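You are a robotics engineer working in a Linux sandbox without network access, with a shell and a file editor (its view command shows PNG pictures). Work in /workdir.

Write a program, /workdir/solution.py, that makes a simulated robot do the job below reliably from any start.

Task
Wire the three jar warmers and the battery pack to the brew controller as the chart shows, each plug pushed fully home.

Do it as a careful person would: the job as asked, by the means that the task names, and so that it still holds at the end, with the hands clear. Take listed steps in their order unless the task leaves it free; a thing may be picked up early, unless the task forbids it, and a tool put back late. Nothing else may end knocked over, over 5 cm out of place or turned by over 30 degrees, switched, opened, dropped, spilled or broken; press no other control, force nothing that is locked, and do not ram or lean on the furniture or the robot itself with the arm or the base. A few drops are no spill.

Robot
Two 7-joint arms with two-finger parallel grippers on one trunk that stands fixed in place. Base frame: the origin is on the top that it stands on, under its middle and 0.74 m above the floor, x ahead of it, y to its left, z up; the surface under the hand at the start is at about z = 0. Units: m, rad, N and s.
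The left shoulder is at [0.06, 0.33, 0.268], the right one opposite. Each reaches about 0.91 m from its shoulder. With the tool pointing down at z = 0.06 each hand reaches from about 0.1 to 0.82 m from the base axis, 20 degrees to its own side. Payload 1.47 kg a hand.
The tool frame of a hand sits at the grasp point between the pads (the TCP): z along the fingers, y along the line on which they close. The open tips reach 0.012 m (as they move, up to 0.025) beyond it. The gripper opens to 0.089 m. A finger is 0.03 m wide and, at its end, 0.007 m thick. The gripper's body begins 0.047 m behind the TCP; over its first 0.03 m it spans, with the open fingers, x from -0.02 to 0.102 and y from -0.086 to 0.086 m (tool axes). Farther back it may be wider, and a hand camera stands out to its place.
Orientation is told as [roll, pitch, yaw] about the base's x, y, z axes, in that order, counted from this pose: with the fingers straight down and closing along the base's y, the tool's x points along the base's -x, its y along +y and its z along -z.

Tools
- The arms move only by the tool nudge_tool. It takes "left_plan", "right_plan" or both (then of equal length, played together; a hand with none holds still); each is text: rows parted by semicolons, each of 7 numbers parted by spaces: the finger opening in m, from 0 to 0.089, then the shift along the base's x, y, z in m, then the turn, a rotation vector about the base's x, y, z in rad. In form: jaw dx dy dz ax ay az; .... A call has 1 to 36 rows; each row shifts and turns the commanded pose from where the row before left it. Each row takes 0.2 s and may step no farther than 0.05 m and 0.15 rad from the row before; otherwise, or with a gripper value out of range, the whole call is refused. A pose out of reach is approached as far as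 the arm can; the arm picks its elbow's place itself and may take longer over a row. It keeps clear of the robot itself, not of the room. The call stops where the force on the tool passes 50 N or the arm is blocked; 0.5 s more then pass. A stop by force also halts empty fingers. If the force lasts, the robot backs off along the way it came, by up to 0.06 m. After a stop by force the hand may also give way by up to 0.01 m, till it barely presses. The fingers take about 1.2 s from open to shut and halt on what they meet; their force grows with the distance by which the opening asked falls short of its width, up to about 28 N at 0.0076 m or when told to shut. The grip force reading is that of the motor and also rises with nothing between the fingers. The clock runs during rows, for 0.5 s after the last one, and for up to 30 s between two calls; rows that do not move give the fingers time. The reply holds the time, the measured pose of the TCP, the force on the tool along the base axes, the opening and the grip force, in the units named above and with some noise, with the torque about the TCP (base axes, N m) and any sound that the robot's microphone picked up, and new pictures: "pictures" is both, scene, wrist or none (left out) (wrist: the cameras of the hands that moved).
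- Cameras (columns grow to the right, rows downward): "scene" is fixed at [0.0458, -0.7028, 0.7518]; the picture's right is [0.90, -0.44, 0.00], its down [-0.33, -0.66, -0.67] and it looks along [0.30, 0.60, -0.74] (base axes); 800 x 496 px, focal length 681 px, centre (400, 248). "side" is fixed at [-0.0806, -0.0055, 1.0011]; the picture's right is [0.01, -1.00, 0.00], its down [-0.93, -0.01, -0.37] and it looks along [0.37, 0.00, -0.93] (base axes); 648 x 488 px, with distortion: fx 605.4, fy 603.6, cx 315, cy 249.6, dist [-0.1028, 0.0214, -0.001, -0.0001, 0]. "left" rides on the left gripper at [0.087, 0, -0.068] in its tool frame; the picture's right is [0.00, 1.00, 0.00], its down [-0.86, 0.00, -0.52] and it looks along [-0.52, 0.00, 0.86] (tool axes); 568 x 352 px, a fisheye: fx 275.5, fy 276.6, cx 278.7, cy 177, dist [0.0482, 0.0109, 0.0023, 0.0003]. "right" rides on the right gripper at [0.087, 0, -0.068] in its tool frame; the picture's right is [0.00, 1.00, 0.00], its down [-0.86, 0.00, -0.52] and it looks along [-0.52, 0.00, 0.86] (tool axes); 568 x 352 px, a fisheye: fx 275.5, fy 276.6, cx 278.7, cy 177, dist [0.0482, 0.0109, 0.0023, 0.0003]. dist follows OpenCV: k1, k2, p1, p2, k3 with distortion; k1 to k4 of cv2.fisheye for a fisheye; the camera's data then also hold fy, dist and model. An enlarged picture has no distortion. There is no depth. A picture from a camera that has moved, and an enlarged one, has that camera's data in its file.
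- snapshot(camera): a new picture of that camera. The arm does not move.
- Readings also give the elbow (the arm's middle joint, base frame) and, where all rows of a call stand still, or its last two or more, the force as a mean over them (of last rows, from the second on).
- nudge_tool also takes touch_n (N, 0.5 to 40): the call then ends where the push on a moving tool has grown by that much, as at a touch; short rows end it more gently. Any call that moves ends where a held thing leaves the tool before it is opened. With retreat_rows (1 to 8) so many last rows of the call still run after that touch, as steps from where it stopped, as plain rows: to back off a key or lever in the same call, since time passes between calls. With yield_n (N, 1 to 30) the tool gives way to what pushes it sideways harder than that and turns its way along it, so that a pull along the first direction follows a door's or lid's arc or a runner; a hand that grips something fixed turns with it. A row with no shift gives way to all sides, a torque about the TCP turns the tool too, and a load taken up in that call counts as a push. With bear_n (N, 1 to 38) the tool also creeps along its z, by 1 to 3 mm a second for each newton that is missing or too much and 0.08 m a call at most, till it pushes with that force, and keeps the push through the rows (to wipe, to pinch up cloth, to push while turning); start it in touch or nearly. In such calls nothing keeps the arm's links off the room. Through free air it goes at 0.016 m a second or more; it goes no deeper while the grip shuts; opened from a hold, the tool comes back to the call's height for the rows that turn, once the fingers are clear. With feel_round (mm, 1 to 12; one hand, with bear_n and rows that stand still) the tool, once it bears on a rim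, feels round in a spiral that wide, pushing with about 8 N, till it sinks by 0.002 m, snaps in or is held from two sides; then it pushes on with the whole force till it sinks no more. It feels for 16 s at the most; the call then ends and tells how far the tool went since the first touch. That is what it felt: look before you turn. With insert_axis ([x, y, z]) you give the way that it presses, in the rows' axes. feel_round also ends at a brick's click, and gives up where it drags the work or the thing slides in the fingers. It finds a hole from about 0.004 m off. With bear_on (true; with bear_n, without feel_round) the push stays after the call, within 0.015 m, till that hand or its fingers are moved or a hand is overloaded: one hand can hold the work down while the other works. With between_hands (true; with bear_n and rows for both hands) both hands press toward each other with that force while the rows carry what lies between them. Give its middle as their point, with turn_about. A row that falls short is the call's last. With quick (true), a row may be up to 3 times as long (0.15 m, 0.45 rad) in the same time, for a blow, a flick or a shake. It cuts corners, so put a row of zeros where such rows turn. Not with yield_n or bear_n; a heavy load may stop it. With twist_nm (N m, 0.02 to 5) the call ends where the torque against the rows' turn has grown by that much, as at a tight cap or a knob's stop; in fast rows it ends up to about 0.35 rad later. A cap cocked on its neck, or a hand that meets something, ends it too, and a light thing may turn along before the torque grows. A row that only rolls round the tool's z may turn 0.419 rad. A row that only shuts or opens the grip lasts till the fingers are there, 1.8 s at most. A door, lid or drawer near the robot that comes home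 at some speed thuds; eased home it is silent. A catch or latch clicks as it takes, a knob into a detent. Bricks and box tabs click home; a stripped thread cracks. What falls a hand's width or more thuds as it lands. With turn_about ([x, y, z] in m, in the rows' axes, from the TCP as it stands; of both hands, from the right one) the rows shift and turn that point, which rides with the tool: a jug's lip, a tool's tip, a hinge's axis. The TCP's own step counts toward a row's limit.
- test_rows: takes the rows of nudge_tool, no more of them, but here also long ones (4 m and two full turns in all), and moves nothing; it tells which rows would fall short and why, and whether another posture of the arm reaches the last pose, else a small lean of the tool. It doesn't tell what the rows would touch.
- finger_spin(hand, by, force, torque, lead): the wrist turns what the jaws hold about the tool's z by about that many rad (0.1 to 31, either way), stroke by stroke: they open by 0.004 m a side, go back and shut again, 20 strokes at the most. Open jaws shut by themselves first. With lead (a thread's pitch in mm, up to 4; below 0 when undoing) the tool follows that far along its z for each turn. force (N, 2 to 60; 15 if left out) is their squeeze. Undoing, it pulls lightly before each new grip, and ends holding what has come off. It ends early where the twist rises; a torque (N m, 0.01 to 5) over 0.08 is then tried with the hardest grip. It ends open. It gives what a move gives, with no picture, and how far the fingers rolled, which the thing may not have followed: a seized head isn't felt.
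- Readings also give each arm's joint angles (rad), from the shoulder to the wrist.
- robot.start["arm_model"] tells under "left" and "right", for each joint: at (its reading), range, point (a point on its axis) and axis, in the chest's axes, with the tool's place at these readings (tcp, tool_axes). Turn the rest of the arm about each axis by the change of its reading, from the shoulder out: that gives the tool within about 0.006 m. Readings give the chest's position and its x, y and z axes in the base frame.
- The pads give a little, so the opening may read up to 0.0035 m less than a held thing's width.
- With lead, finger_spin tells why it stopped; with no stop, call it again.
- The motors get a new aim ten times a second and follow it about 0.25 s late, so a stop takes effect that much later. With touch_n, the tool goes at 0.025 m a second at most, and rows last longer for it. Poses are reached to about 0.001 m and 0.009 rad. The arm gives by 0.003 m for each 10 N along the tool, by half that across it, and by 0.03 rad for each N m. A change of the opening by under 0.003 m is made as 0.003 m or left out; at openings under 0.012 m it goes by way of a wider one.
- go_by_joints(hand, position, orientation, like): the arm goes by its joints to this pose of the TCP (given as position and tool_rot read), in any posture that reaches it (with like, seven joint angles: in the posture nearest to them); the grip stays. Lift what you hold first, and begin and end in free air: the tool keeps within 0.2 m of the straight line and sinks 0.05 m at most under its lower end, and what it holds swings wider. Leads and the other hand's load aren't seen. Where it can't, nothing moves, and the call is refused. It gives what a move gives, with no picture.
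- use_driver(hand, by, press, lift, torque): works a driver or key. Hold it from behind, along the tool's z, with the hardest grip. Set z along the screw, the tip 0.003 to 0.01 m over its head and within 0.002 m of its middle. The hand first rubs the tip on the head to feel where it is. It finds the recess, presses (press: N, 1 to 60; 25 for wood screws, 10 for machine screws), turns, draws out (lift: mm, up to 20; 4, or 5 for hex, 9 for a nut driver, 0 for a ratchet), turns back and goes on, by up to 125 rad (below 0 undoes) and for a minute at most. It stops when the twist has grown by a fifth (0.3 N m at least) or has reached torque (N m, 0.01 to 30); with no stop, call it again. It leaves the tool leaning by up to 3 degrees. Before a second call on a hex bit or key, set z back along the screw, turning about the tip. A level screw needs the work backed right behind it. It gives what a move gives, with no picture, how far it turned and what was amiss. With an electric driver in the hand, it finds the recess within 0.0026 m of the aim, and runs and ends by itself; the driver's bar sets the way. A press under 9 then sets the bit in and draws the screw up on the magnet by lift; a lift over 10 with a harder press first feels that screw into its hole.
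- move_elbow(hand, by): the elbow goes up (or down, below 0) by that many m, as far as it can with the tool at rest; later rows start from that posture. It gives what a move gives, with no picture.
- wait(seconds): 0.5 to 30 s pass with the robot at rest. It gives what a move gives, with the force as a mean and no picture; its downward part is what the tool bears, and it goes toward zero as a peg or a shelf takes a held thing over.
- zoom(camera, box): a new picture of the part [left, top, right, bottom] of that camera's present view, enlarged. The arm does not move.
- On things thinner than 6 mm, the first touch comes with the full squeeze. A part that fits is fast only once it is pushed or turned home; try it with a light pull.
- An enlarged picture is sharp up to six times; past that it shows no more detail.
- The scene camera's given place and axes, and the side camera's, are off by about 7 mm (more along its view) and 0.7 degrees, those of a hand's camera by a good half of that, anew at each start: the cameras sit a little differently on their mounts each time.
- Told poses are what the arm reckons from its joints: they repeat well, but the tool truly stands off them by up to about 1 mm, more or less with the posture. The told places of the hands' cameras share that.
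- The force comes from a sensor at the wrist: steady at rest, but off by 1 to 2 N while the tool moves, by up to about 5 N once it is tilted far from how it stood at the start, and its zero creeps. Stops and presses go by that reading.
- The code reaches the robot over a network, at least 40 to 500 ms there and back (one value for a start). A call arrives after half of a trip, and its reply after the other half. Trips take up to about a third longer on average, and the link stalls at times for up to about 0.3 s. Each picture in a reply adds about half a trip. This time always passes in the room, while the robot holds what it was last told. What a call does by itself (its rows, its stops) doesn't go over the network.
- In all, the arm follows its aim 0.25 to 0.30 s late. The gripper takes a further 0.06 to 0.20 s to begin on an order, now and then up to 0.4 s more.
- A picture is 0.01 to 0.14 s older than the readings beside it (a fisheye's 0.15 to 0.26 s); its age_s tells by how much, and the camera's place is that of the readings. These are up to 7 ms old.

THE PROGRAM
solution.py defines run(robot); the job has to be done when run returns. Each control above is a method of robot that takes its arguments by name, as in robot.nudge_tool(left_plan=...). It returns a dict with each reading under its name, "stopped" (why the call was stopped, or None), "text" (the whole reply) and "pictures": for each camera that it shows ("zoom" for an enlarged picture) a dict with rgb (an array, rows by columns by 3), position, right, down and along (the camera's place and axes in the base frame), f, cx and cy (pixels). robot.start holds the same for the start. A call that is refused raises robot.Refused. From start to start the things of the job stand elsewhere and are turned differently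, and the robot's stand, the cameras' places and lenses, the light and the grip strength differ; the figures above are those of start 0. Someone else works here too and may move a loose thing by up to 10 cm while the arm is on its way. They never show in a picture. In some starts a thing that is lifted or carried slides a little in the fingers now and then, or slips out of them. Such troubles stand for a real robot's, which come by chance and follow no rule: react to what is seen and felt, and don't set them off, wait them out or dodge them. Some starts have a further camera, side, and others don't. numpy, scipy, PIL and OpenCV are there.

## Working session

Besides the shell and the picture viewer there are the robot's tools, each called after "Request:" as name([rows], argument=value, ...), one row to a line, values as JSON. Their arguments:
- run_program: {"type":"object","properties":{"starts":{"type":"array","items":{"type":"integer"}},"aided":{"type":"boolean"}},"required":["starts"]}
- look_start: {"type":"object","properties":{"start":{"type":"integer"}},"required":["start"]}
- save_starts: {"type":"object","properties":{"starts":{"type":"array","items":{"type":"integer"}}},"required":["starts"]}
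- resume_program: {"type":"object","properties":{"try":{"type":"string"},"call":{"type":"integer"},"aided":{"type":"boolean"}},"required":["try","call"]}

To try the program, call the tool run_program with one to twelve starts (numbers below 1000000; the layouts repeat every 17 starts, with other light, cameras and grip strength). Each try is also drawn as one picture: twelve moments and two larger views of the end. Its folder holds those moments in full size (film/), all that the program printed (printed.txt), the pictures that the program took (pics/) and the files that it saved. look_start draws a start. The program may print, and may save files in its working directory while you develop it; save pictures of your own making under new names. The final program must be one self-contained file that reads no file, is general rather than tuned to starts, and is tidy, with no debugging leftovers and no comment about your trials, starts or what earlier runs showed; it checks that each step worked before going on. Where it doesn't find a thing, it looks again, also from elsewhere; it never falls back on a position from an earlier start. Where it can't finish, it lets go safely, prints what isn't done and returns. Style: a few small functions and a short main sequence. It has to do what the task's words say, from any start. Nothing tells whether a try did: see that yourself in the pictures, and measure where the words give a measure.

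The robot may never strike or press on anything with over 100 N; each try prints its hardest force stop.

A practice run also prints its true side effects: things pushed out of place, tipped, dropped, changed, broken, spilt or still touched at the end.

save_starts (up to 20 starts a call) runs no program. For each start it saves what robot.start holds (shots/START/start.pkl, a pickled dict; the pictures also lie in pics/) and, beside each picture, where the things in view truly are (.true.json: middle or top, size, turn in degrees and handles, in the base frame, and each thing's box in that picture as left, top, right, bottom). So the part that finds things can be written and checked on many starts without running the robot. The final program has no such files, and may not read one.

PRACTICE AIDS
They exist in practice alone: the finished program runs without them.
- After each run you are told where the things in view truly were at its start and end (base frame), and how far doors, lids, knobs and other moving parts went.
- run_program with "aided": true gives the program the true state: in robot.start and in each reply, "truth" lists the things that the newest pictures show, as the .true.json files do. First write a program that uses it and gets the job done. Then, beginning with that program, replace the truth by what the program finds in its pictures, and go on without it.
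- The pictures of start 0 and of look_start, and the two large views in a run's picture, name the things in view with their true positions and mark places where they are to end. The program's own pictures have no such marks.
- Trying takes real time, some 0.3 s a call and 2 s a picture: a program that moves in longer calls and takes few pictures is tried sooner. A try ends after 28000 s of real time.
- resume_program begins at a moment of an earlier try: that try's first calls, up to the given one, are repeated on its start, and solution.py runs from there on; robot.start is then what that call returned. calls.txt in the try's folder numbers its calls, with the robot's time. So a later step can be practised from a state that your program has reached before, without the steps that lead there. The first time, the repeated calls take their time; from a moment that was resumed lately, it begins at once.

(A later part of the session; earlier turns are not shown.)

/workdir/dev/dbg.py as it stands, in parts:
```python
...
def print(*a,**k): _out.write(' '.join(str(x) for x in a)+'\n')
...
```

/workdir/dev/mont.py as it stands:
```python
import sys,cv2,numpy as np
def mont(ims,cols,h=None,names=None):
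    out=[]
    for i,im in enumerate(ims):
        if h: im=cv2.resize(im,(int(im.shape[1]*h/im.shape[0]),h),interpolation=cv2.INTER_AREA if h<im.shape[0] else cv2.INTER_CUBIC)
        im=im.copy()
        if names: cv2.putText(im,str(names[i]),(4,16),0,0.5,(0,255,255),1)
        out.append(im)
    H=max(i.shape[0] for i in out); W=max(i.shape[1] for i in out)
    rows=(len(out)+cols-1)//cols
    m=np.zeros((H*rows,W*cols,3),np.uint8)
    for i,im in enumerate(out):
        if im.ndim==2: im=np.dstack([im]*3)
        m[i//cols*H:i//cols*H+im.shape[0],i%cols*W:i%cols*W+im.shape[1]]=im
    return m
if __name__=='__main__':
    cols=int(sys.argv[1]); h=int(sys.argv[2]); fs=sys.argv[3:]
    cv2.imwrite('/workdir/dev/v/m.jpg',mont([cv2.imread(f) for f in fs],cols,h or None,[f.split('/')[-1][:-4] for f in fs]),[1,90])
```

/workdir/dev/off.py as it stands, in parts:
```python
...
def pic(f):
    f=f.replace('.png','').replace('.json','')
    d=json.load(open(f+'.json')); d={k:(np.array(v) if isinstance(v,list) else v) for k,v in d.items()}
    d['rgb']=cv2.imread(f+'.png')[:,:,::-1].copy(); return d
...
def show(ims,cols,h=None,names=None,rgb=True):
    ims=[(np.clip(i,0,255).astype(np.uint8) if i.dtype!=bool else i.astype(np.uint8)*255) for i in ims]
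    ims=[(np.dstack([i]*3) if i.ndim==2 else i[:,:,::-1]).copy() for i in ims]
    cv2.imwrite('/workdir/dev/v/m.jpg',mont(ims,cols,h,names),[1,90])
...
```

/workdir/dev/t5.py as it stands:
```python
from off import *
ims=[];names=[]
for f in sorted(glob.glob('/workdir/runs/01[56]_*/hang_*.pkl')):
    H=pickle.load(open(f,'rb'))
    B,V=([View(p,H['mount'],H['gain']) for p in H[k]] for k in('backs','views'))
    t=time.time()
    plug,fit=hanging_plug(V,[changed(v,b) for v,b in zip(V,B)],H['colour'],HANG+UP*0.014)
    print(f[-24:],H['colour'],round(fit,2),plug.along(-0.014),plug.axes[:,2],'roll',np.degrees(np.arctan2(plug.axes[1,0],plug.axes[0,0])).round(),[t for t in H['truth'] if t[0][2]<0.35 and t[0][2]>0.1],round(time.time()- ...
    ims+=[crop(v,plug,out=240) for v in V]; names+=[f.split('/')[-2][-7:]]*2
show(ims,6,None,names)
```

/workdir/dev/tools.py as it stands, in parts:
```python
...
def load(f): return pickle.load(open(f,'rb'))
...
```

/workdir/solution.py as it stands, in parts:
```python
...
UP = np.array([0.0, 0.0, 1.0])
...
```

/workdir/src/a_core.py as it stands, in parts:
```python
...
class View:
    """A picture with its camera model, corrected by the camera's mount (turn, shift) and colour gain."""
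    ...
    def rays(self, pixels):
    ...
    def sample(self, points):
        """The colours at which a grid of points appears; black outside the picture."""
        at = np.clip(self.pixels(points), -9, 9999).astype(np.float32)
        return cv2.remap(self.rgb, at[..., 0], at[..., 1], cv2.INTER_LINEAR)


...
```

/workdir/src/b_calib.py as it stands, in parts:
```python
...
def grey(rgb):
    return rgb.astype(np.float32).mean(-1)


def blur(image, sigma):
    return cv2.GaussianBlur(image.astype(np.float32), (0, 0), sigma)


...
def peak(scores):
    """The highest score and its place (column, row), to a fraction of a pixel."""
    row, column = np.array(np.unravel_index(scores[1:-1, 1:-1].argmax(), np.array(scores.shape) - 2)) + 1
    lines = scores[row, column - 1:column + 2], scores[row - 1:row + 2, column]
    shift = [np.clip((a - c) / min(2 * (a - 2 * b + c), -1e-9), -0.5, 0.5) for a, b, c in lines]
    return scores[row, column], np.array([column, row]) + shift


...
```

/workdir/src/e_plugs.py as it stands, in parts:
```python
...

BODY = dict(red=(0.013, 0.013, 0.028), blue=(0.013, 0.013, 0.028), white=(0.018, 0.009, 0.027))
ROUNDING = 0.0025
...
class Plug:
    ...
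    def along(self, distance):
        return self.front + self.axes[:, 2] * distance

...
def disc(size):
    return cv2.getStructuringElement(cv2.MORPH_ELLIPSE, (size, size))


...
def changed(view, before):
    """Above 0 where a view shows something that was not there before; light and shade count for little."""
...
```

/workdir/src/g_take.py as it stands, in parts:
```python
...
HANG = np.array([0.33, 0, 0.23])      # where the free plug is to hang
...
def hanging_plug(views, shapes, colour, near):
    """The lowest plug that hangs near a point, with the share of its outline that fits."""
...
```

View /workdir/dev/v/m.jpg

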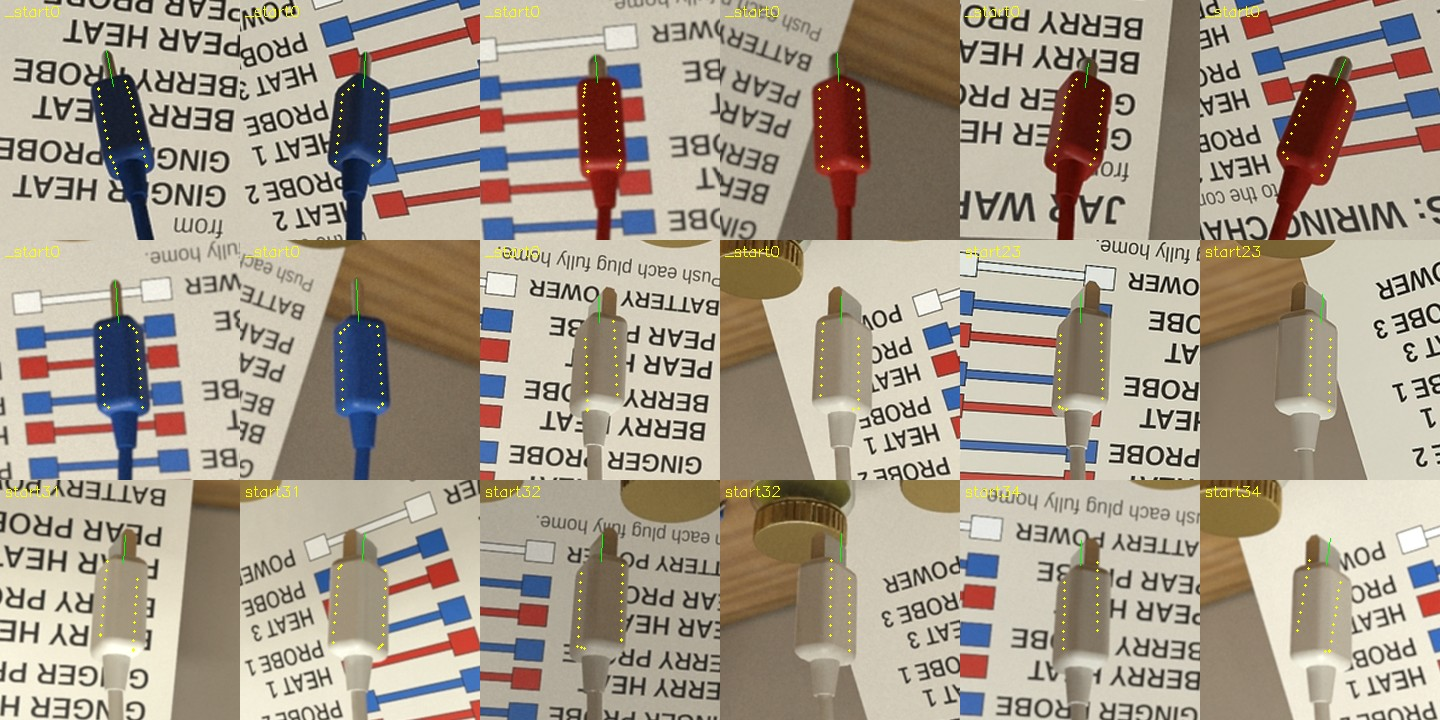

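```bash
cd /workdir && cat > dev/t6.py <<'EOF'
from off import *
from scipy.ndimage import binary_fill_holes
def changed2(view, before):
    pixels = np.dstack(np.meshgrid(*map(np.arange, view.rgb.shape[1::-1]))).astype(np.float32)
    new, old = (np.log(blur(rgb, 0.8) + 20) for rgb in (view.rgb, before.sample(view.origin + view.rays(pixels) * 0.35)))
    s=np.s_[100:-100,100:-100]
    shift=cv2.phaseCorrelate(blur(grey(new),1)[s],blur(grey(old),1)[s],cv2.createHanningWindow(grey(new)[s].shape,cv2.CV_32F))[0]
    print(np.round(shift,2))
    old=cv2.remap(old,pixels+np.float32(shift),None,cv2.INTER_LINEAR)
    old += cv2.resize(median_filter((new - old)[4::8, 4::8], (3, 25, 1)), new.shape[1::-1])
    slope=np.linalg.norm(np.gradient(old,axis=(0,1)),axis=0)
    gap=(abs(new-old)-0.4*slope).max(-1)
    g0=gap
    for operation, size in ((cv2.MORPH_CLOSE, 3),(cv2.MORPH_OPEN, 5), (cv2.MORPH_CLOSE, 11)):
        gap = cv2.morphologyEx(gap, operation, disc(size))
    return gap - 0.07,g0
ims=[];names=[]
for f in sorted(glob.glob('/workdir/runs/016_*/hang_*.pkl')):
    H=pickle.load(open(f,'rb'))
    B,V=([View(p,H['mount'],H['gain']) for p in H[k]] for k in('backs','views'))
    sh=[]
    for v,b in zip(V,B):
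        a=changed(v,b); c,g=changed2(v,b); sh.append(c)
        s=np.s_[170:380,210:350]
        ims+=[v.rgb[s],np.dstack([(a>0)*255,(a>0)*255,(a>0)*255])[s],np.dstack([(c>0)*255,g*1500,g*1500])[s]]
    plug,fit=hanging_plug(V,sh,H['colour'],HANG+UP*0.014)
    print(f[-24:],H['colour'],round(fit,2),plug.along(-0.014),plug.axes[:,2],'roll',np.degrees(np.arctan2(plug.axes[1,0],plug.axes[0,0])).round())
show(ims,6,300)
EOF
cd dev && python t6.py
```

```text
[0.53 0.45]
[0.63 0.58]
s/016_start0/hang_43.pkl white 0.76 [ 0.3203 -0.0016  0.2467] [ 0.0041  0.0536 -0.9986] roll 47.0
[0.35 0.39]
[0.19 0.32]
/016_start23/hang_43.pkl white 0.95 [ 0.3245 -0.0038  0.2485] [-0.026   0.0188 -0.9995] roll 147.0
[0.45 0.49]
[0.65 0.65]
/016_start31/hang_43.pkl white 0.75 [ 0.3212 -0.0021  0.2447] [ 0.0222 -0.0092 -0.9997] roll 52.0
[0.3  0.57]
[0.76 0.41]
/016_start32/hang_43.pkl white 0.85 [ 0.3263 -0.0015  0.246 ] [-0.0565  0.0306 -0.9979] roll 146.0
[-0.51  0.86]
[0.6  0.34]
/016_start34/hang_43.pkl white 0.86 [ 0.3199 -0.0038  0.2453] [ 0.0146  0.029  -0.9995] roll 48.0
```

View /workdir/dev/v/m.jpg

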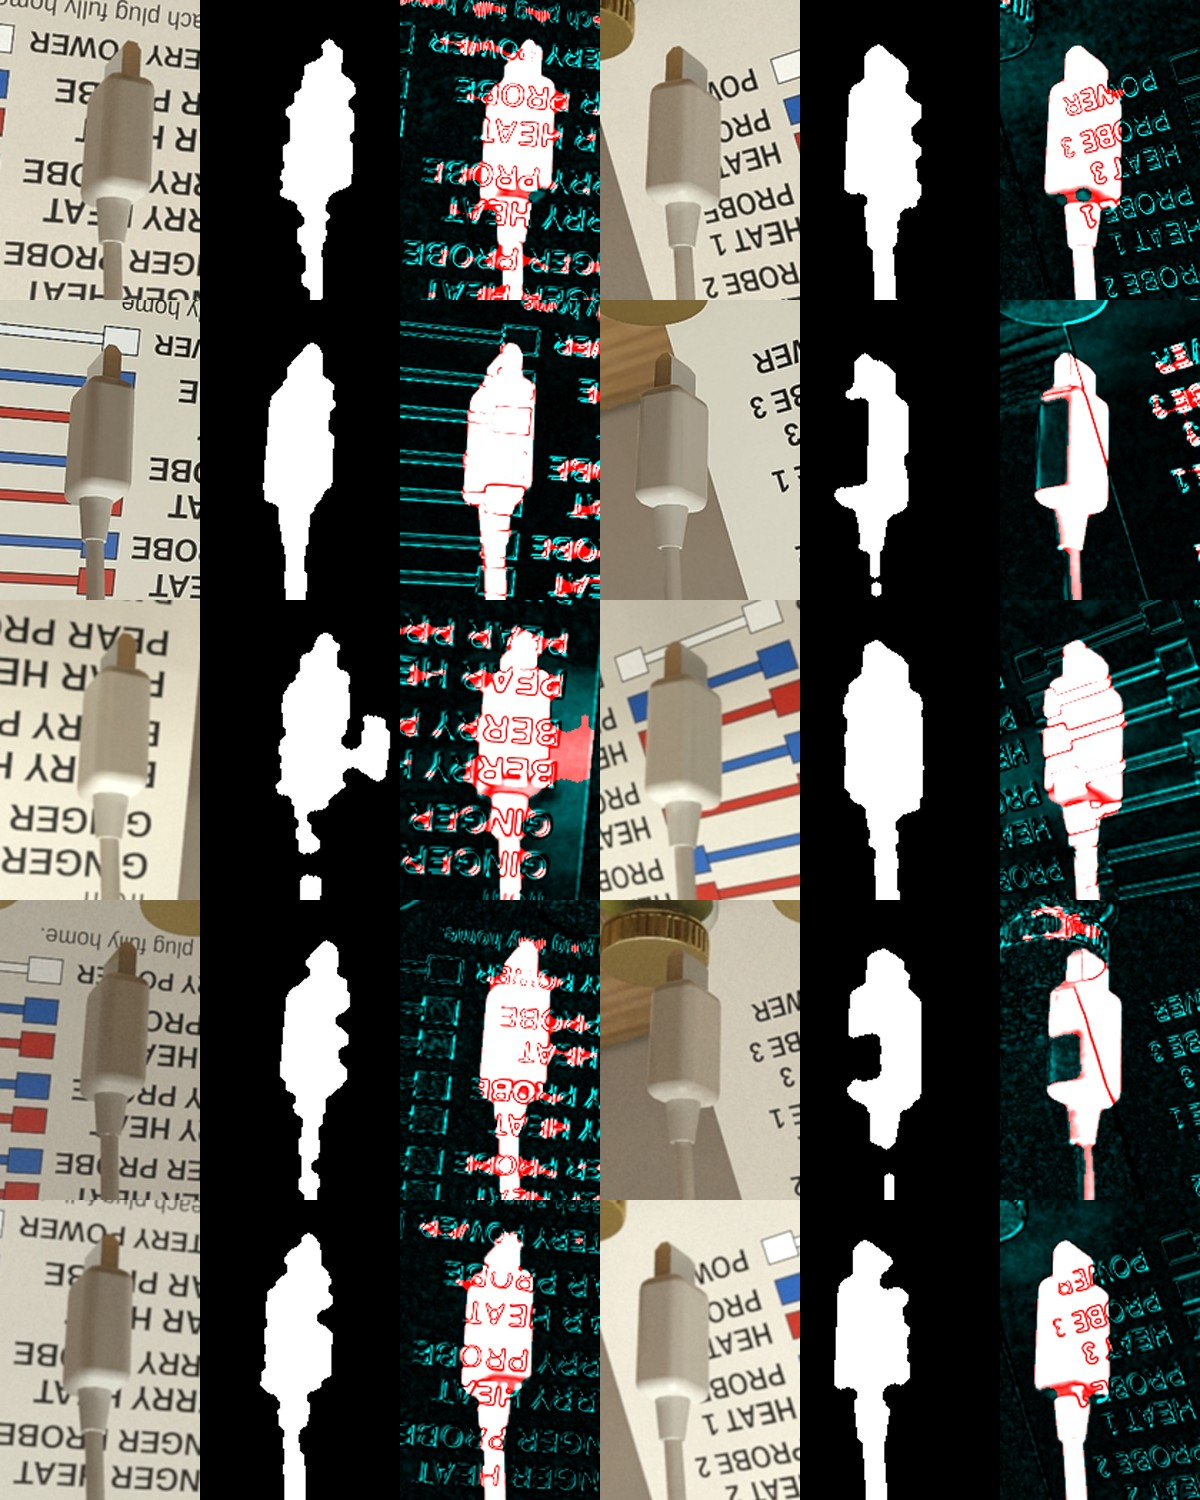

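```bash
cd /workdir && cat > dev/t6.py <<'EOF'
from off import *
def changed2(view, before):
    pixels = np.dstack(np.meshgrid(*map(np.arange, view.rgb.shape[1::-1])))
    new, old = (np.log(blur(rgb, 0.8) + 20) for rgb in (view.rgb, before.sample(view.origin + view.rays(pixels) * 0.35)))
    old += cv2.resize(median_filter((new - old)[4::8, 4::8], (3, 25, 1)), new.shape[1::-1])
    high, low = cv2.dilate(old, disc(3)), cv2.erode(old, disc(3))
    gap = np.maximum(new - high, low - new).max(-1)
    votes = np.clip((gap - 0.08) / 0.06, -1 / (1 + 8 * (high - low).max(-1)), 1)
    return cv2.GaussianBlur(votes, (0, 0), 1.5, sigmaY=3.5)-0.1,votes
ims=[];names=[]
for f in sorted(glob.glob('/workdir/runs/01[56]_*/hang_*.pkl')):
    H=pickle.load(open(f,'rb'))
    B,V=([View(p,H['mount'],H['gain']) for p in H[k]] for k in('backs','views'))
    sh=[]
    for v,b in zip(V,B):
        c,g=changed2(v,b); sh.append(c)
        s=np.s_[170:380,210:350]
        if H['colour']=='white': ims+=[v.rgb[s],(128+g*127)[s],(c>0)[s]]
    plug,fit=hanging_plug(V,sh,H['colour'],HANG+UP*0.014)
    print(f[-24:],H['colour'],round(fit,2),plug.along(-0.014),plug.axes[:,2],'roll',np.degrees(np.arctan2(plug.axes[1,0],plug.axes[0,0])).round())
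show(ims,6,230)
EOF
cd dev && python t6.py
```

```text
/015_start0/hang_114.pkl blue 1.0 [0.3608 0.011  0.2542] [ 0.4172 -0.0954 -0.9038] roll 101.0
s/015_start0/hang_23.pkl red 1.0 [0.337  0.0032 0.2423] [ 0.0094 -0.0548 -0.9985] roll 74.0
s/015_start0/hang_44.pkl red 1.0 [0.361  0.0257 0.2697] [ 0.4078  0.2613 -0.8749] roll 86.0
s/015_start0/hang_93.pkl blue 1.0 [0.3211 0.0007 0.2473] [-0.0327 -0.0469 -0.9984] roll 101.0
s/016_start0/hang_43.pkl white 0.76 [ 0.3183 -0.0021  0.247 ] [-0.0198  0.0556 -0.9983] roll -20.0
/016_start23/hang_43.pkl white 0.85 [ 0.3246 -0.0039  0.2481] [ 0.0208 -0.021  -0.9996] roll 146.0
/016_start31/hang_43.pkl white 0.8 [ 0.3215 -0.0022  0.2456] [-0.0045  0.0459 -0.9989] roll 38.0
/016_start32/hang_43.pkl white 0.7 [ 0.3257 -0.0019  0.2442] [-0.2907  0.004  -0.9568] roll -25.0
/016_start34/hang_43.pkl white 0.63 [ 0.3186 -0.0038  0.2428] [ 0.0877 -0.0189 -0.996 ] roll -12.0
```

View /workdir/dev/v/m.jpg

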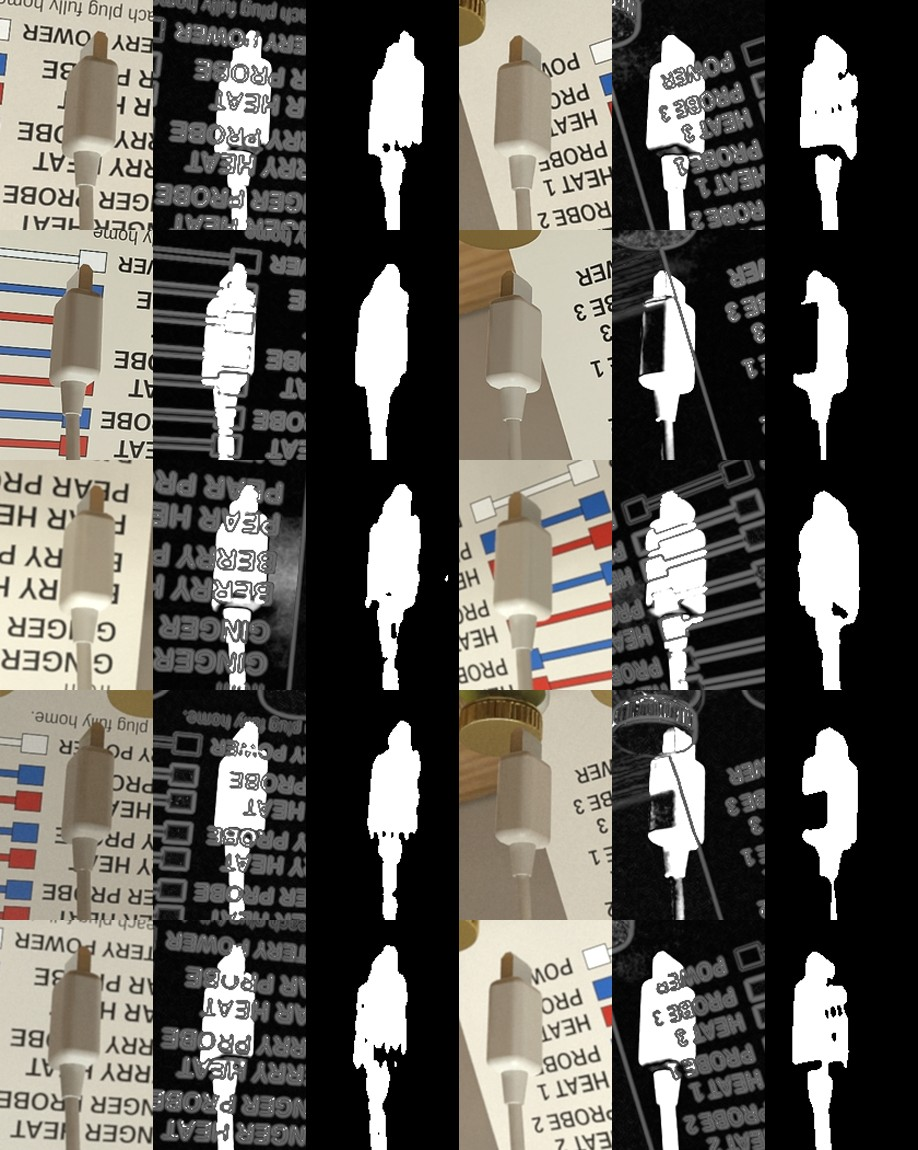

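```bash
cd /workdir && cat > dev/t6.py <<'EOF'
from off import *
def changed2(view, before):
    pixels = np.dstack(np.meshgrid(*map(np.arange, view.rgb.shape[1::-1]))).astype(np.float32)
    new, old = (np.log(blur(rgb, 0.8) + 20) for rgb in (view.rgb, before.sample(view.origin + view.rays(pixels) * 0.35)))
    s=np.s_[100:-100,100:-100]
    a,b=(grey(i)-blur(grey(i),4) for i in(new,old))
    shift=peak(cv2.matchTemplate(b[95:-95,95:-95],a[s],cv2.TM_CCOEFF_NORMED))[1]-5
    old=cv2.remap(old,pixels+np.float32(shift),None,cv2.INTER_CUBIC)
    old += cv2.resize(median_filter((new - old)[4::8, 4::8], (3, 25, 1)), new.shape[1::-1])
    slope=np.linalg.norm(np.gradient(old,axis=(0,1)),axis=0)
    gap=(abs(new-old)/(0.08+0.7*slope)).max(-1)
    votes=np.clip(2*gap-2,-1,1)
    return cv2.GaussianBlur(votes, (0, 0), 1.5, sigmaY=3.5)-0.1,votes
ims=[];names=[]
for f in sorted(glob.glob('/workdir/runs/016_*/hang_*.pkl')):
    H=pickle.load(open(f,'rb'))
    B,V=([View(p,H['mount'],H['gain']) for p in H[k]] for k in('backs','views'))
    sh=[]
    for v,b in zip(V,B):
        c,g=changed2(v,b); sh.append(c)
        s=np.s_[170:380,210:350]
        if H['colour']=='white': ims+=[v.rgb[s],(128+g*127)[s],(c>0)[s]]
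    plug,fit=hanging_plug(V,sh,H['colour'],HANG+UP*0.014)
    ws=[]
    for v,c in zip(V,sh):
        x,y=v.pixels(plug.along(-0.014)).astype(int); ws.append((c[y-10:y+10,x-45:x+45]>0).sum(1).mean()/v.focal[0]*np.linalg.norm(plug.along(-0.014)-v.origin)*1000)
    print(f[-24:],H['colour'],round(fit,2),plug.along(-0.014),plug.axes[:,2],'roll',np.degrees(np.arctan2(plug.axes[1,0],plug.axes[0,0])).round(),np.round(ws,1))
show(ims,6,230)
EOF
cd dev && python t6.py
```

```text
s/016_start0/hang_43.pkl white 0.73 [ 0.3203 -0.0015  0.2427] [ 0.2043  0.0473 -0.9778] roll -17.0 [14.9 16.1]
/016_start23/hang_43.pkl white 0.83 [ 0.3246 -0.004   0.2481] [ 0.0327 -0.0296 -0.999 ] roll 146.0 [15.8  9.5]
/016_start31/hang_43.pkl white 0.63 [ 0.3225 -0.0026  0.2425] [ 0.2121 -0.0198 -0.977 ] roll -9.0 [14.8 17.3]
/016_start32/hang_43.pkl white 0.7 [ 0.3258 -0.0019  0.244 ] [-0.2852 -0.0057 -0.9584] roll -24.0 [15.1 14. ]
/016_start34/hang_43.pkl white 0.73 [ 0.3179 -0.0043  0.2453] [ 0.0195  0.0218 -0.9996] roll -20.0 [14.9 15.8]
```

View /workdir/dev/v/m.jpg

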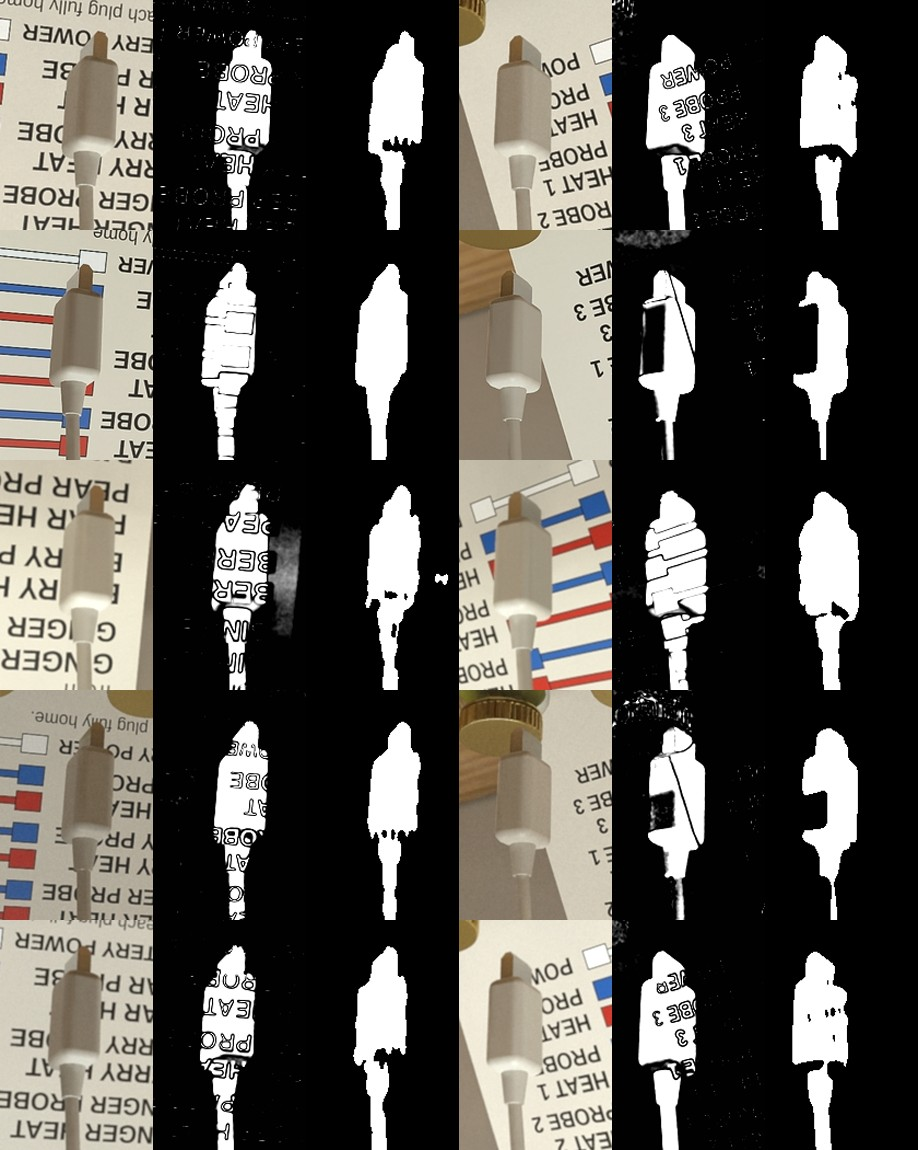

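```bash
cd /workdir && cat > dev/t7.py <<'EOF'
from off import *
ims=[]
for s in (0,23,34):
    H=pickle.load(open(f'/workdir/runs/016_start{s}/hang_43.pkl','rb'))
    for p in H['views']:
        v=View(p,H['mount'],H['gain']); x,y=v.pixels(np.array([0.32,-0.002,0.247])).astype(int)
        im=v.rgb[y-90:y+90,x-50:x+50][::-1,::-1]
        ims.append(cv2.resize((im-70)*1.6,None,fx=4,fy=4,interpolation=cv2.INTER_CUBIC)); print(v.focal, 1000*np.linalg.norm(np.array([0.32,-0.002,0.247])-v.origin)/v.focal[0]/4,'mm/px')
show(ims[:4],4)
EOF
cd dev && python t7.py
```

```text
[587.8 587.8] 0.0799456724062697 mm/px
[584.8 584.8] 0.0816163472201909 mm/px
[582.4 582.4] 0.08447568490689582 mm/px
[582.4 582.4] 0.08568980065085048 mm/px
[578.6 578.6] 0.08368005467422023 mm/px
[582.1 582.1] 0.08412266192998538 mm/px
```

View /workdir/dev/v/m.jpg

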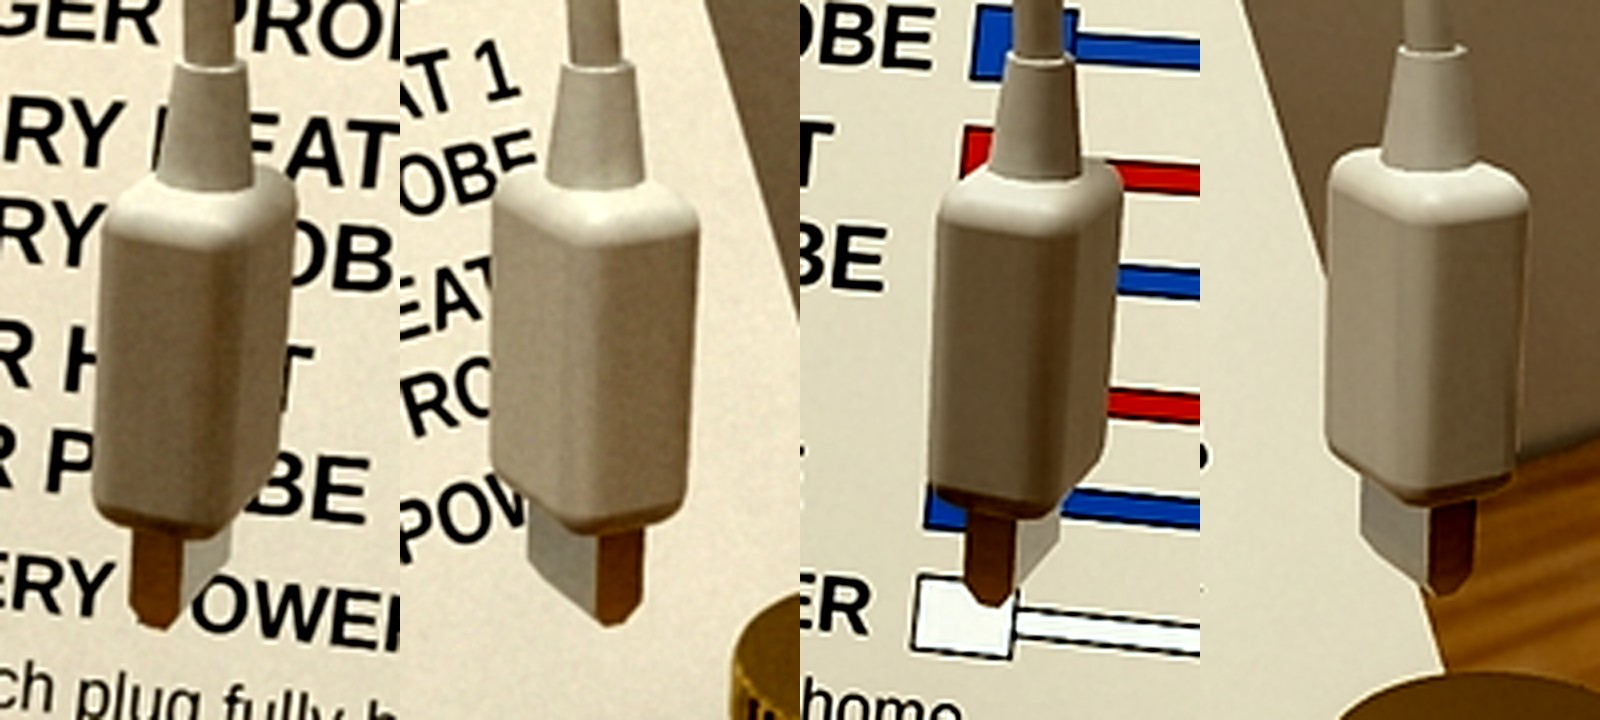

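```bash
cd /workdir && sed -i 's/white=(0.018, 0.009, 0.027))/white=(0.018, 0.011, 0.027))/' src/e_plugs.py && cd dev && python t5.py | cut -c1-120; sed -i 's/return cv2.GaussianBlur(votes, (0, 0), 1.5, sigmaY=3.5)-0.1,votes/return cv2.morphologyEx(cv2.GaussianBlur(votes, (0, 0), 1.2, sigmaY=2.5),cv2.MORPH_CLOSE,np.ones((15,5))),votes/' t6.py; python t6.py
```

```text
/015_start0/hang_114.pkl blue 1.0 [0.3605 0.0112 0.2544] [ 0.3633 -0.0763 -0.9285] roll 25.0 [([0.361, 0.013, 0.253], 11
s/015_start0/hang_23.pkl red 1.0 [0.337  0.0031 0.2423] [ 0.0006 -0.053  -0.9986] roll 73.0 [([0.338, 0.003, 0.243], -10
s/015_start0/hang_44.pkl red 0.98 [0.361  0.0258 0.2697] [ 0.3957  0.2719 -0.8772] roll 88.0 [([0.361, 0.028, 0.27], 166
s/015_start0/hang_93.pkl blue 1.0 [0.321  0.0007 0.2474] [-0.0196 -0.0489 -0.9986] roll 101.0 [([0.322, 0.0, 0.246], 11.
s/016_start0/hang_43.pkl white 0.86 [ 0.3203 -0.002   0.2472] [ 0.03   -0.007  -0.9995] roll -11.0 [] 0.9
/016_start23/hang_43.pkl white 0.47 [ 0.3246 -0.0039  0.2479] [ 0.0246 -0.0177 -0.9995] roll -38.0 [] 0.7
/016_start31/hang_43.pkl white 0.93 [ 0.3219 -0.0024  0.2466] [-0.0797  0.0538 -0.9954] roll -5.0 [] 0.8
/016_start32/hang_43.pkl white 0.77 [ 0.3227 -0.0031  0.2477] [-0.1049  0.0439 -0.9935] roll -7.0 [] 0.7
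/016_start34/hang_43.pkl white 0.75 [ 0.3201 -0.0041  0.245 ] [ 0.0134 -0.0102 -0.9999] roll -8.0 [] 0.8
s/016_start0/hang_43.pkl white 0.91 [ 0.3202 -0.0016  0.2459] [-0.037   0.0499 -0.9981] roll -11.0 [15.3 16.8]
/016_start23/hang_43.pkl white 0.44 [ 0.3256 -0.0041  0.2478] [ 0.0039 -0.029  -0.9996] roll -37.0 [16.1 10. ]
/016_start31/hang_43.pkl white 0.89 [ 0.3219 -0.0025  0.247 ] [-0.038   0.0462 -0.9982] roll -8.0 [15.6 17.6]
/016_start32/hang_43.pkl white 0.79 [ 0.3221 -0.0025  0.2472] [-0.061   0.0251 -0.9978] roll -11.0 [15.2 11.7]
/016_start34/hang_43.pkl white 0.86 [ 0.32   -0.0039  0.2448] [-0.001   0.0237 -0.9997] roll -11.0 [15.5 17.1]
```

```bash
cd /workdir
python - <<'EOF'
import json,glob
for s in range(17):
    f=sorted(glob.glob(f'shots/{s}/pics/*scene*.true.json'))
    d=json.load(open(f[0]))
    if s==0: print(type(d), json.dumps(d)[:900]); 
    T=d if isinstance(d,list) else d['things']
    print(s,[(t['name'][:12],[round(v,2) for v in t.get('centre',t.get('top',[0]))[:2]]) for t in T if 'plug' not in t['name'] and 'lead' not in t['name'] and 'jar' not in t['name'] and 'warmer' not in t['name']])
EOF
```

```text
<class 'dict'> {"time_s": 0.0, "things": [{"name": "red lead", "centre": [0.148, 0.146, 0.003], "corners": [[0.134, 0.21, 0.002], [0.129, 0.069, 0.007], [0.169, 0.07, 0.007], [0.161, 0.208, 0.002]], "top_z": 0.007, "box": [196, 162, 246, 219]}, {"name": "red plug", "centre": [0.13, 0.048, 0.007], "size": [0.013, 0.013, 0.046], "yaw": -178.0, "tilt": 90, "foot_top_z": [0.0, 0.013], "box": [219, 218, 233, 240]}, {"name": "red plug", "centre": [0.17, 0.049, 0.007], "size": [0.013, 0.013, 0.046], "yaw": -178.0, "tilt": 90, "foot_top_z": [0.0, 0.013], "box": [244, 209, 258, 230]}, {"name": "red lead", "centre": [0.401, -0.366, 0.003], "corners":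 [[0.381, -0.29, 0.007], [0.386, -0.428, 0.002], [0.416, -0.428, 0.002], [0.421, -0.29, 0.007]], "top_z": 0.007, "box": [486, 320, 572, 417]}, {"name": "red plug", "centre": [0.381, -0.269, 0.007], "size": [0.013, 0.013, 0.046], "yaw": -180.0, "tilt": 90, "foot_top_z
0 []
1 []
2 []
3 []
4 []
5 []
6 []
7 []
8 []
9 []
10 []
11 []
12 []
13 []
14 []
15 []
16 []
```

View /workdir/runs/015_start0/film.png

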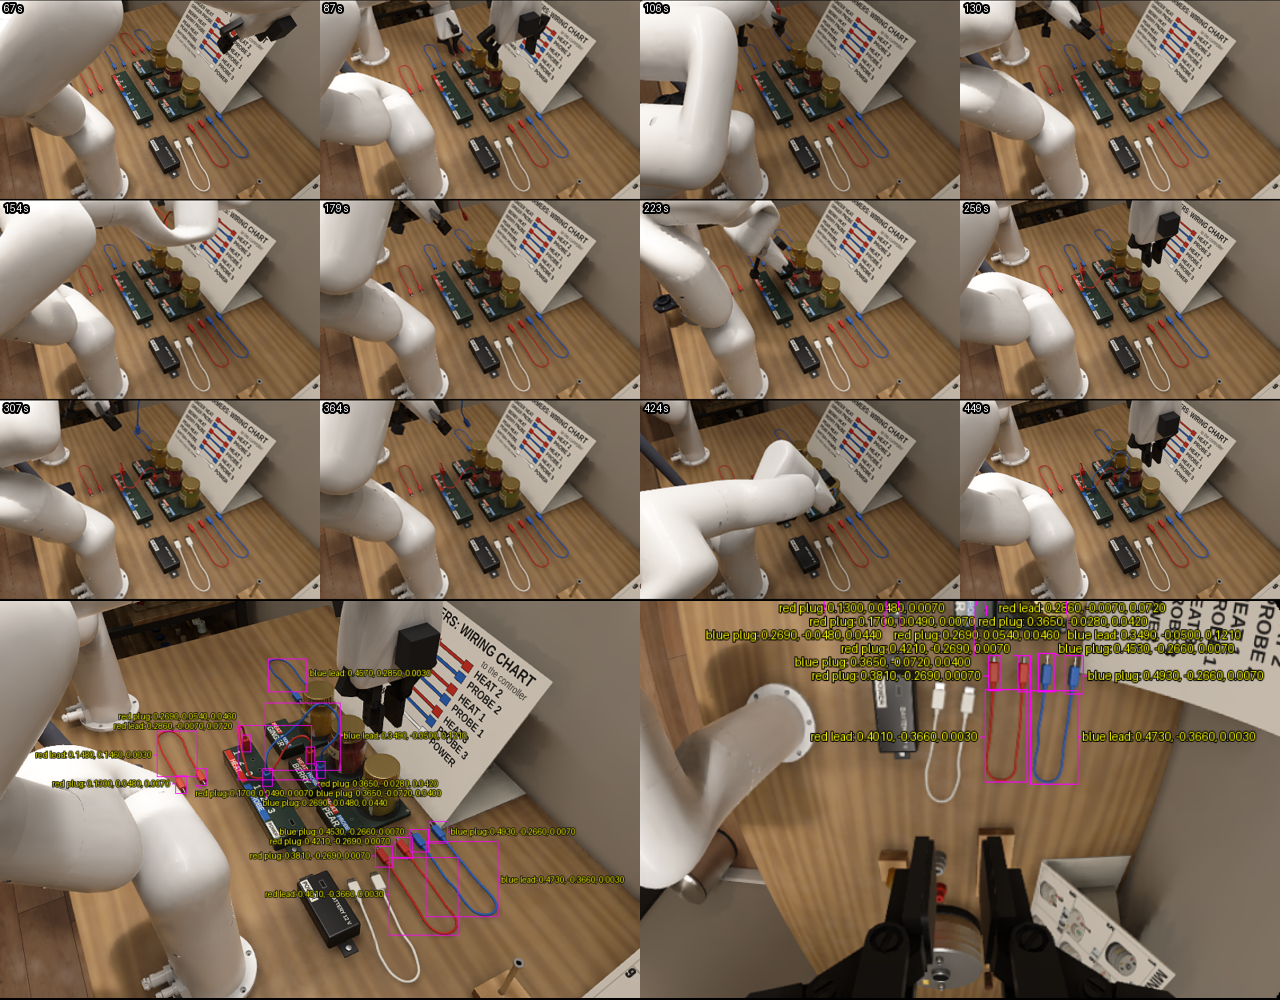

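```bash
cd /workdir && python - <<'EOF'
import json,glob,numpy as np
for s in range(17):
    T={}
    for f in glob.glob(f'shots/{s}/pics/*.true.json'):
        for t in json.load(open(f))['things']:
            if 'plug' in t['name']: T[(t['name'][0],)+tuple(t['centre'][:2])]=t['yaw']
    print(s,sorted([k for k in T],key=lambda k:(k[2]<-0.15,k[1])).__repr__().replace("'",'').replace(' ','').replace('0.','.'))
EOF
python dev/mont.py 2 496 shots/0/pics/*side.png shots/3/pics/*scene.png runs/015_start0/film/07*.png runs/015_start0/film/10*.png
```

```text
0 [(r,.13,.048),(r,.17,.049),(b,.262,.141),(b,.302,.139),(r,.369,.189),(r,.409,.191),(r,.381,-.269),(r,.421,-.269),(b,.453,-.266),(b,.493,-.266)]
1 [(r,.183,.136),(r,.218,.113),(b,.259,.158),(b,.3,.161),(r,.418,.169),(r,.458,.169),(r,.428,-.278),(r,.468,-.293),(b,.511,-.297),(b,.552,-.29)]
2 [(r,.161,.034),(r,.194,.056),(b,.263,.078),(b,.298,.096),(r,.416,.176),(r,.456,.175),(r,.431,-.333),(r,.471,-.335),(b,.528,-.343),(b,.568,-.341)]
3 [(r,.098,.072),(r,.135,.087),(b,.242,.197),(b,.282,.202),(r,.318,.179),(r,.358,.179),(r,.331,-.269),(r,.371,-.269),(b,.423,-.309),(b,.458,-.289)]
4 [(r,.079,.036),(r,.119,.029),(b,.197,.148),(b,.237,.143),(r,.318,.169),(r,.358,.169),(r,.331,-.269),(r,.371,-.269),(b,.411,-.299),(b,.451,-.291)]
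5 [(r,.137,.173),(r,.172,.156),(b,.273,.153),(b,.312,.155),(r,.367,.164),(r,.407,.164),(r,.381,-.281),(r,.418,-.281),(b,.459,-.277),(b,.498,-.278)]
6 [(r,.177,.174),(r,.217,.173),(b,.281,.242),(b,.32,.246),(r,.368,.219),(r,.408,.219),(r,.381,-.219),(r,.421,-.219),(b,.478,-.242),(b,.518,-.249)]
7 [(r,.099,.056),(r,.132,.033),(b,.178,.146),(b,.218,.144),(r,.318,.157),(r,.358,.158),(r,.331,-.269),(r,.371,-.269),(b,.427,-.29),(b,.467,-.288)]
8 [(r,.232,.166),(r,.271,.157),(b,.342,.184),(b,.382,.178),(r,.418,.187),(r,.458,.185),(r,.432,-.274),(r,.472,-.273),(b,.529,-.29),(b,.569,-.288)]
9 [(r,.052,.084),(r,.09,.07),(b,.21,.147),(b,.247,.161),(r,.317,.167),(r,.356,.164),(r,.331,-.269),(r,.371,-.269),(b,.403,-.266),(b,.443,-.266)]
10 [(r,.151,.08),(r,.191,.081),(b,.208,.164),(b,.246,.153),(r,.368,.169),(r,.408,.169),(r,.381,-.269),(r,.421,-.269),(b,.46,-.288),(b,.5,-.289)]
11 [(r,.261,.16),(r,.291,.153),(b,.347,.117),(b,.387,.117),(r,.418,.119),(r,.458,.119),(r,.431,-.302),(r,.47,-.305),(b,.519,-.337),(b,.554,-.343)]
12 [(r,.243,.127),(r,.278,.146),(b,.318,.156),(b,.358,.158),(r,.417,.17),(r,.457,.167),(r,.43,-.28),(r,.47,-.281),(b,.519,-.296),(b,.558,-.293)]
13 [(r,.268,.155),(r,.306,.169),(b,.347,.167),(b,.387,.167),(r,.418,.169),(r,.458,.169),(r,.431,-.269),(r,.471,-.269),(b,.503,-.28),(b,.543,-.283)]
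14 [(r,.093,.081),(r,.126,.104),(b,.242,.082),(b,.28,.096),(r,.32,.063),(r,.359,.061),(r,.331,-.369),(r,.371,-.369),(b,.437,-.391),(b,.476,-.382)]
15 [(r,.194,.154),(r,.234,.152),(b,.338,.187),(b,.376,.198),(r,.418,.169),(r,.458,.169),(r,.432,-.269),(r,.472,-.269),(b,.498,-.341),(b,.537,-.33)]
16 [(r,.155,.16),(r,.195,.157),(b,.245,.224),(b,.285,.22),(r,.368,.169),(r,.408,.169),(r,.381,-.269),(r,.421,-.269),(b,.453,-.266),(b,.493,-.266)]
```

View /workdir/dev/v/m.jpg

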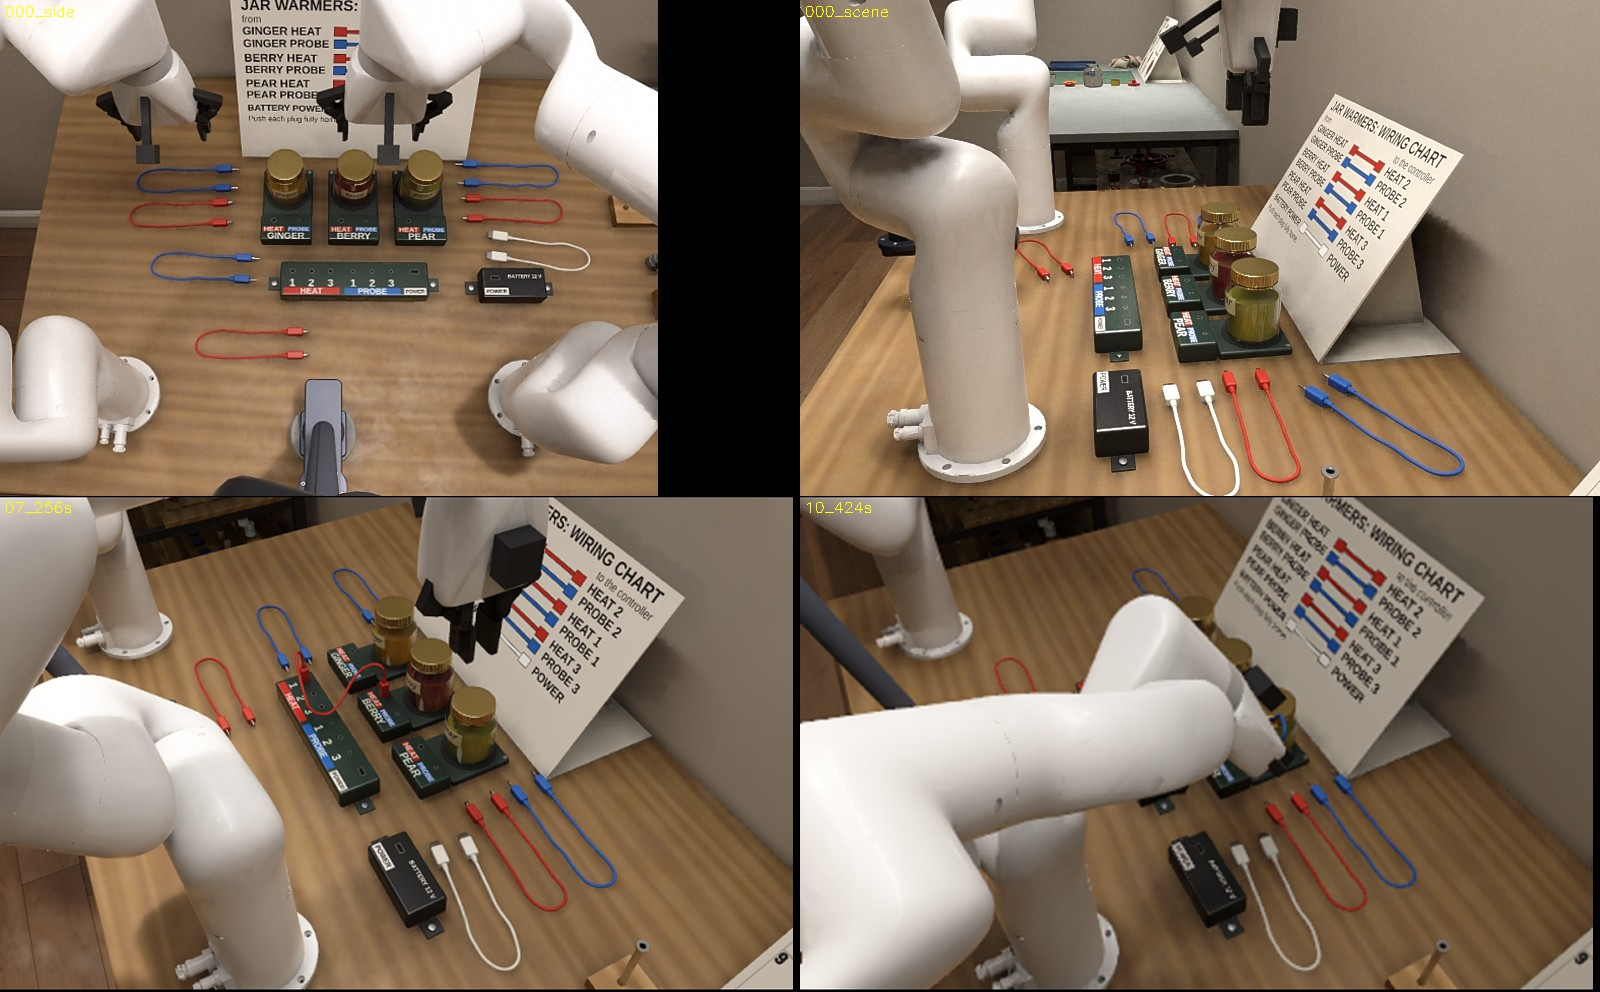

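```bash
cd /workdir && cat > dev/t7.py <<'EOF'
from off import *
ims=[];names=[]
for s in range(17):
    for cam in ('scene',):
        p=pic(f'/workdir/shots/{s}/pics/000_{cam}'); v=View(p)
        x,y=v.pixels(np.array([0.02,0,0.15]))
        print(s,int(x),int(y),p['position'])
        if 60<x<700:
            im=p['rgb'].copy()
            for X in (-0.1,0,0.1):
                pts=v.pixels(np.array([[X,0,z] for z in np.arange(0,0.51,0.1)]))
                for q in pts: cv2.circle(im,tuple(q.astype(int).tolist()),2,(0,255,0) if X==0 else (255,0,0),-1)
            ims.append(im[:,max(0,int(x)-200):max(0,int(x)-200)+400]); names.append(s)
show(ims[:8],4,None,names)
EOF
cd dev && python t7.py
```

```text
0 133 204 [ 0.0458 -0.7028  0.7518]
1 114 252 [ 0.1141 -0.768   0.6854]
2 55 239 [ 0.0465 -0.9266  0.4133]
3 179 206 [ 0.1834 -0.922   0.4452]
4 393 341 [-0.0971 -0.0035  0.7777]
5 150 145 [ 0.2072 -0.7291  0.7303]
6 145 255 [ 0.11   -0.743   0.6471]
7 267 189 [ 0.2738 -0.7925  0.686 ]
8 622 334 [0.006  0.4883 0.8463]
9 271 194 [ 0.3495 -0.8817  0.375 ]
10 574 368 [-0.1369  0.4905  0.7477]
11 662 246 [0.1618 0.766  0.3416]
12 49 261 [ 0.0075 -0.7825  0.6168]
13 85 255 [ 0.085  -0.7869  0.6144]
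14 574 146 [0.3942 0.6189 0.6861]
15 583 375 [-0.1287  0.4276  0.8213]
16 532 172 [0.5348 0.8115 1.0544]
```

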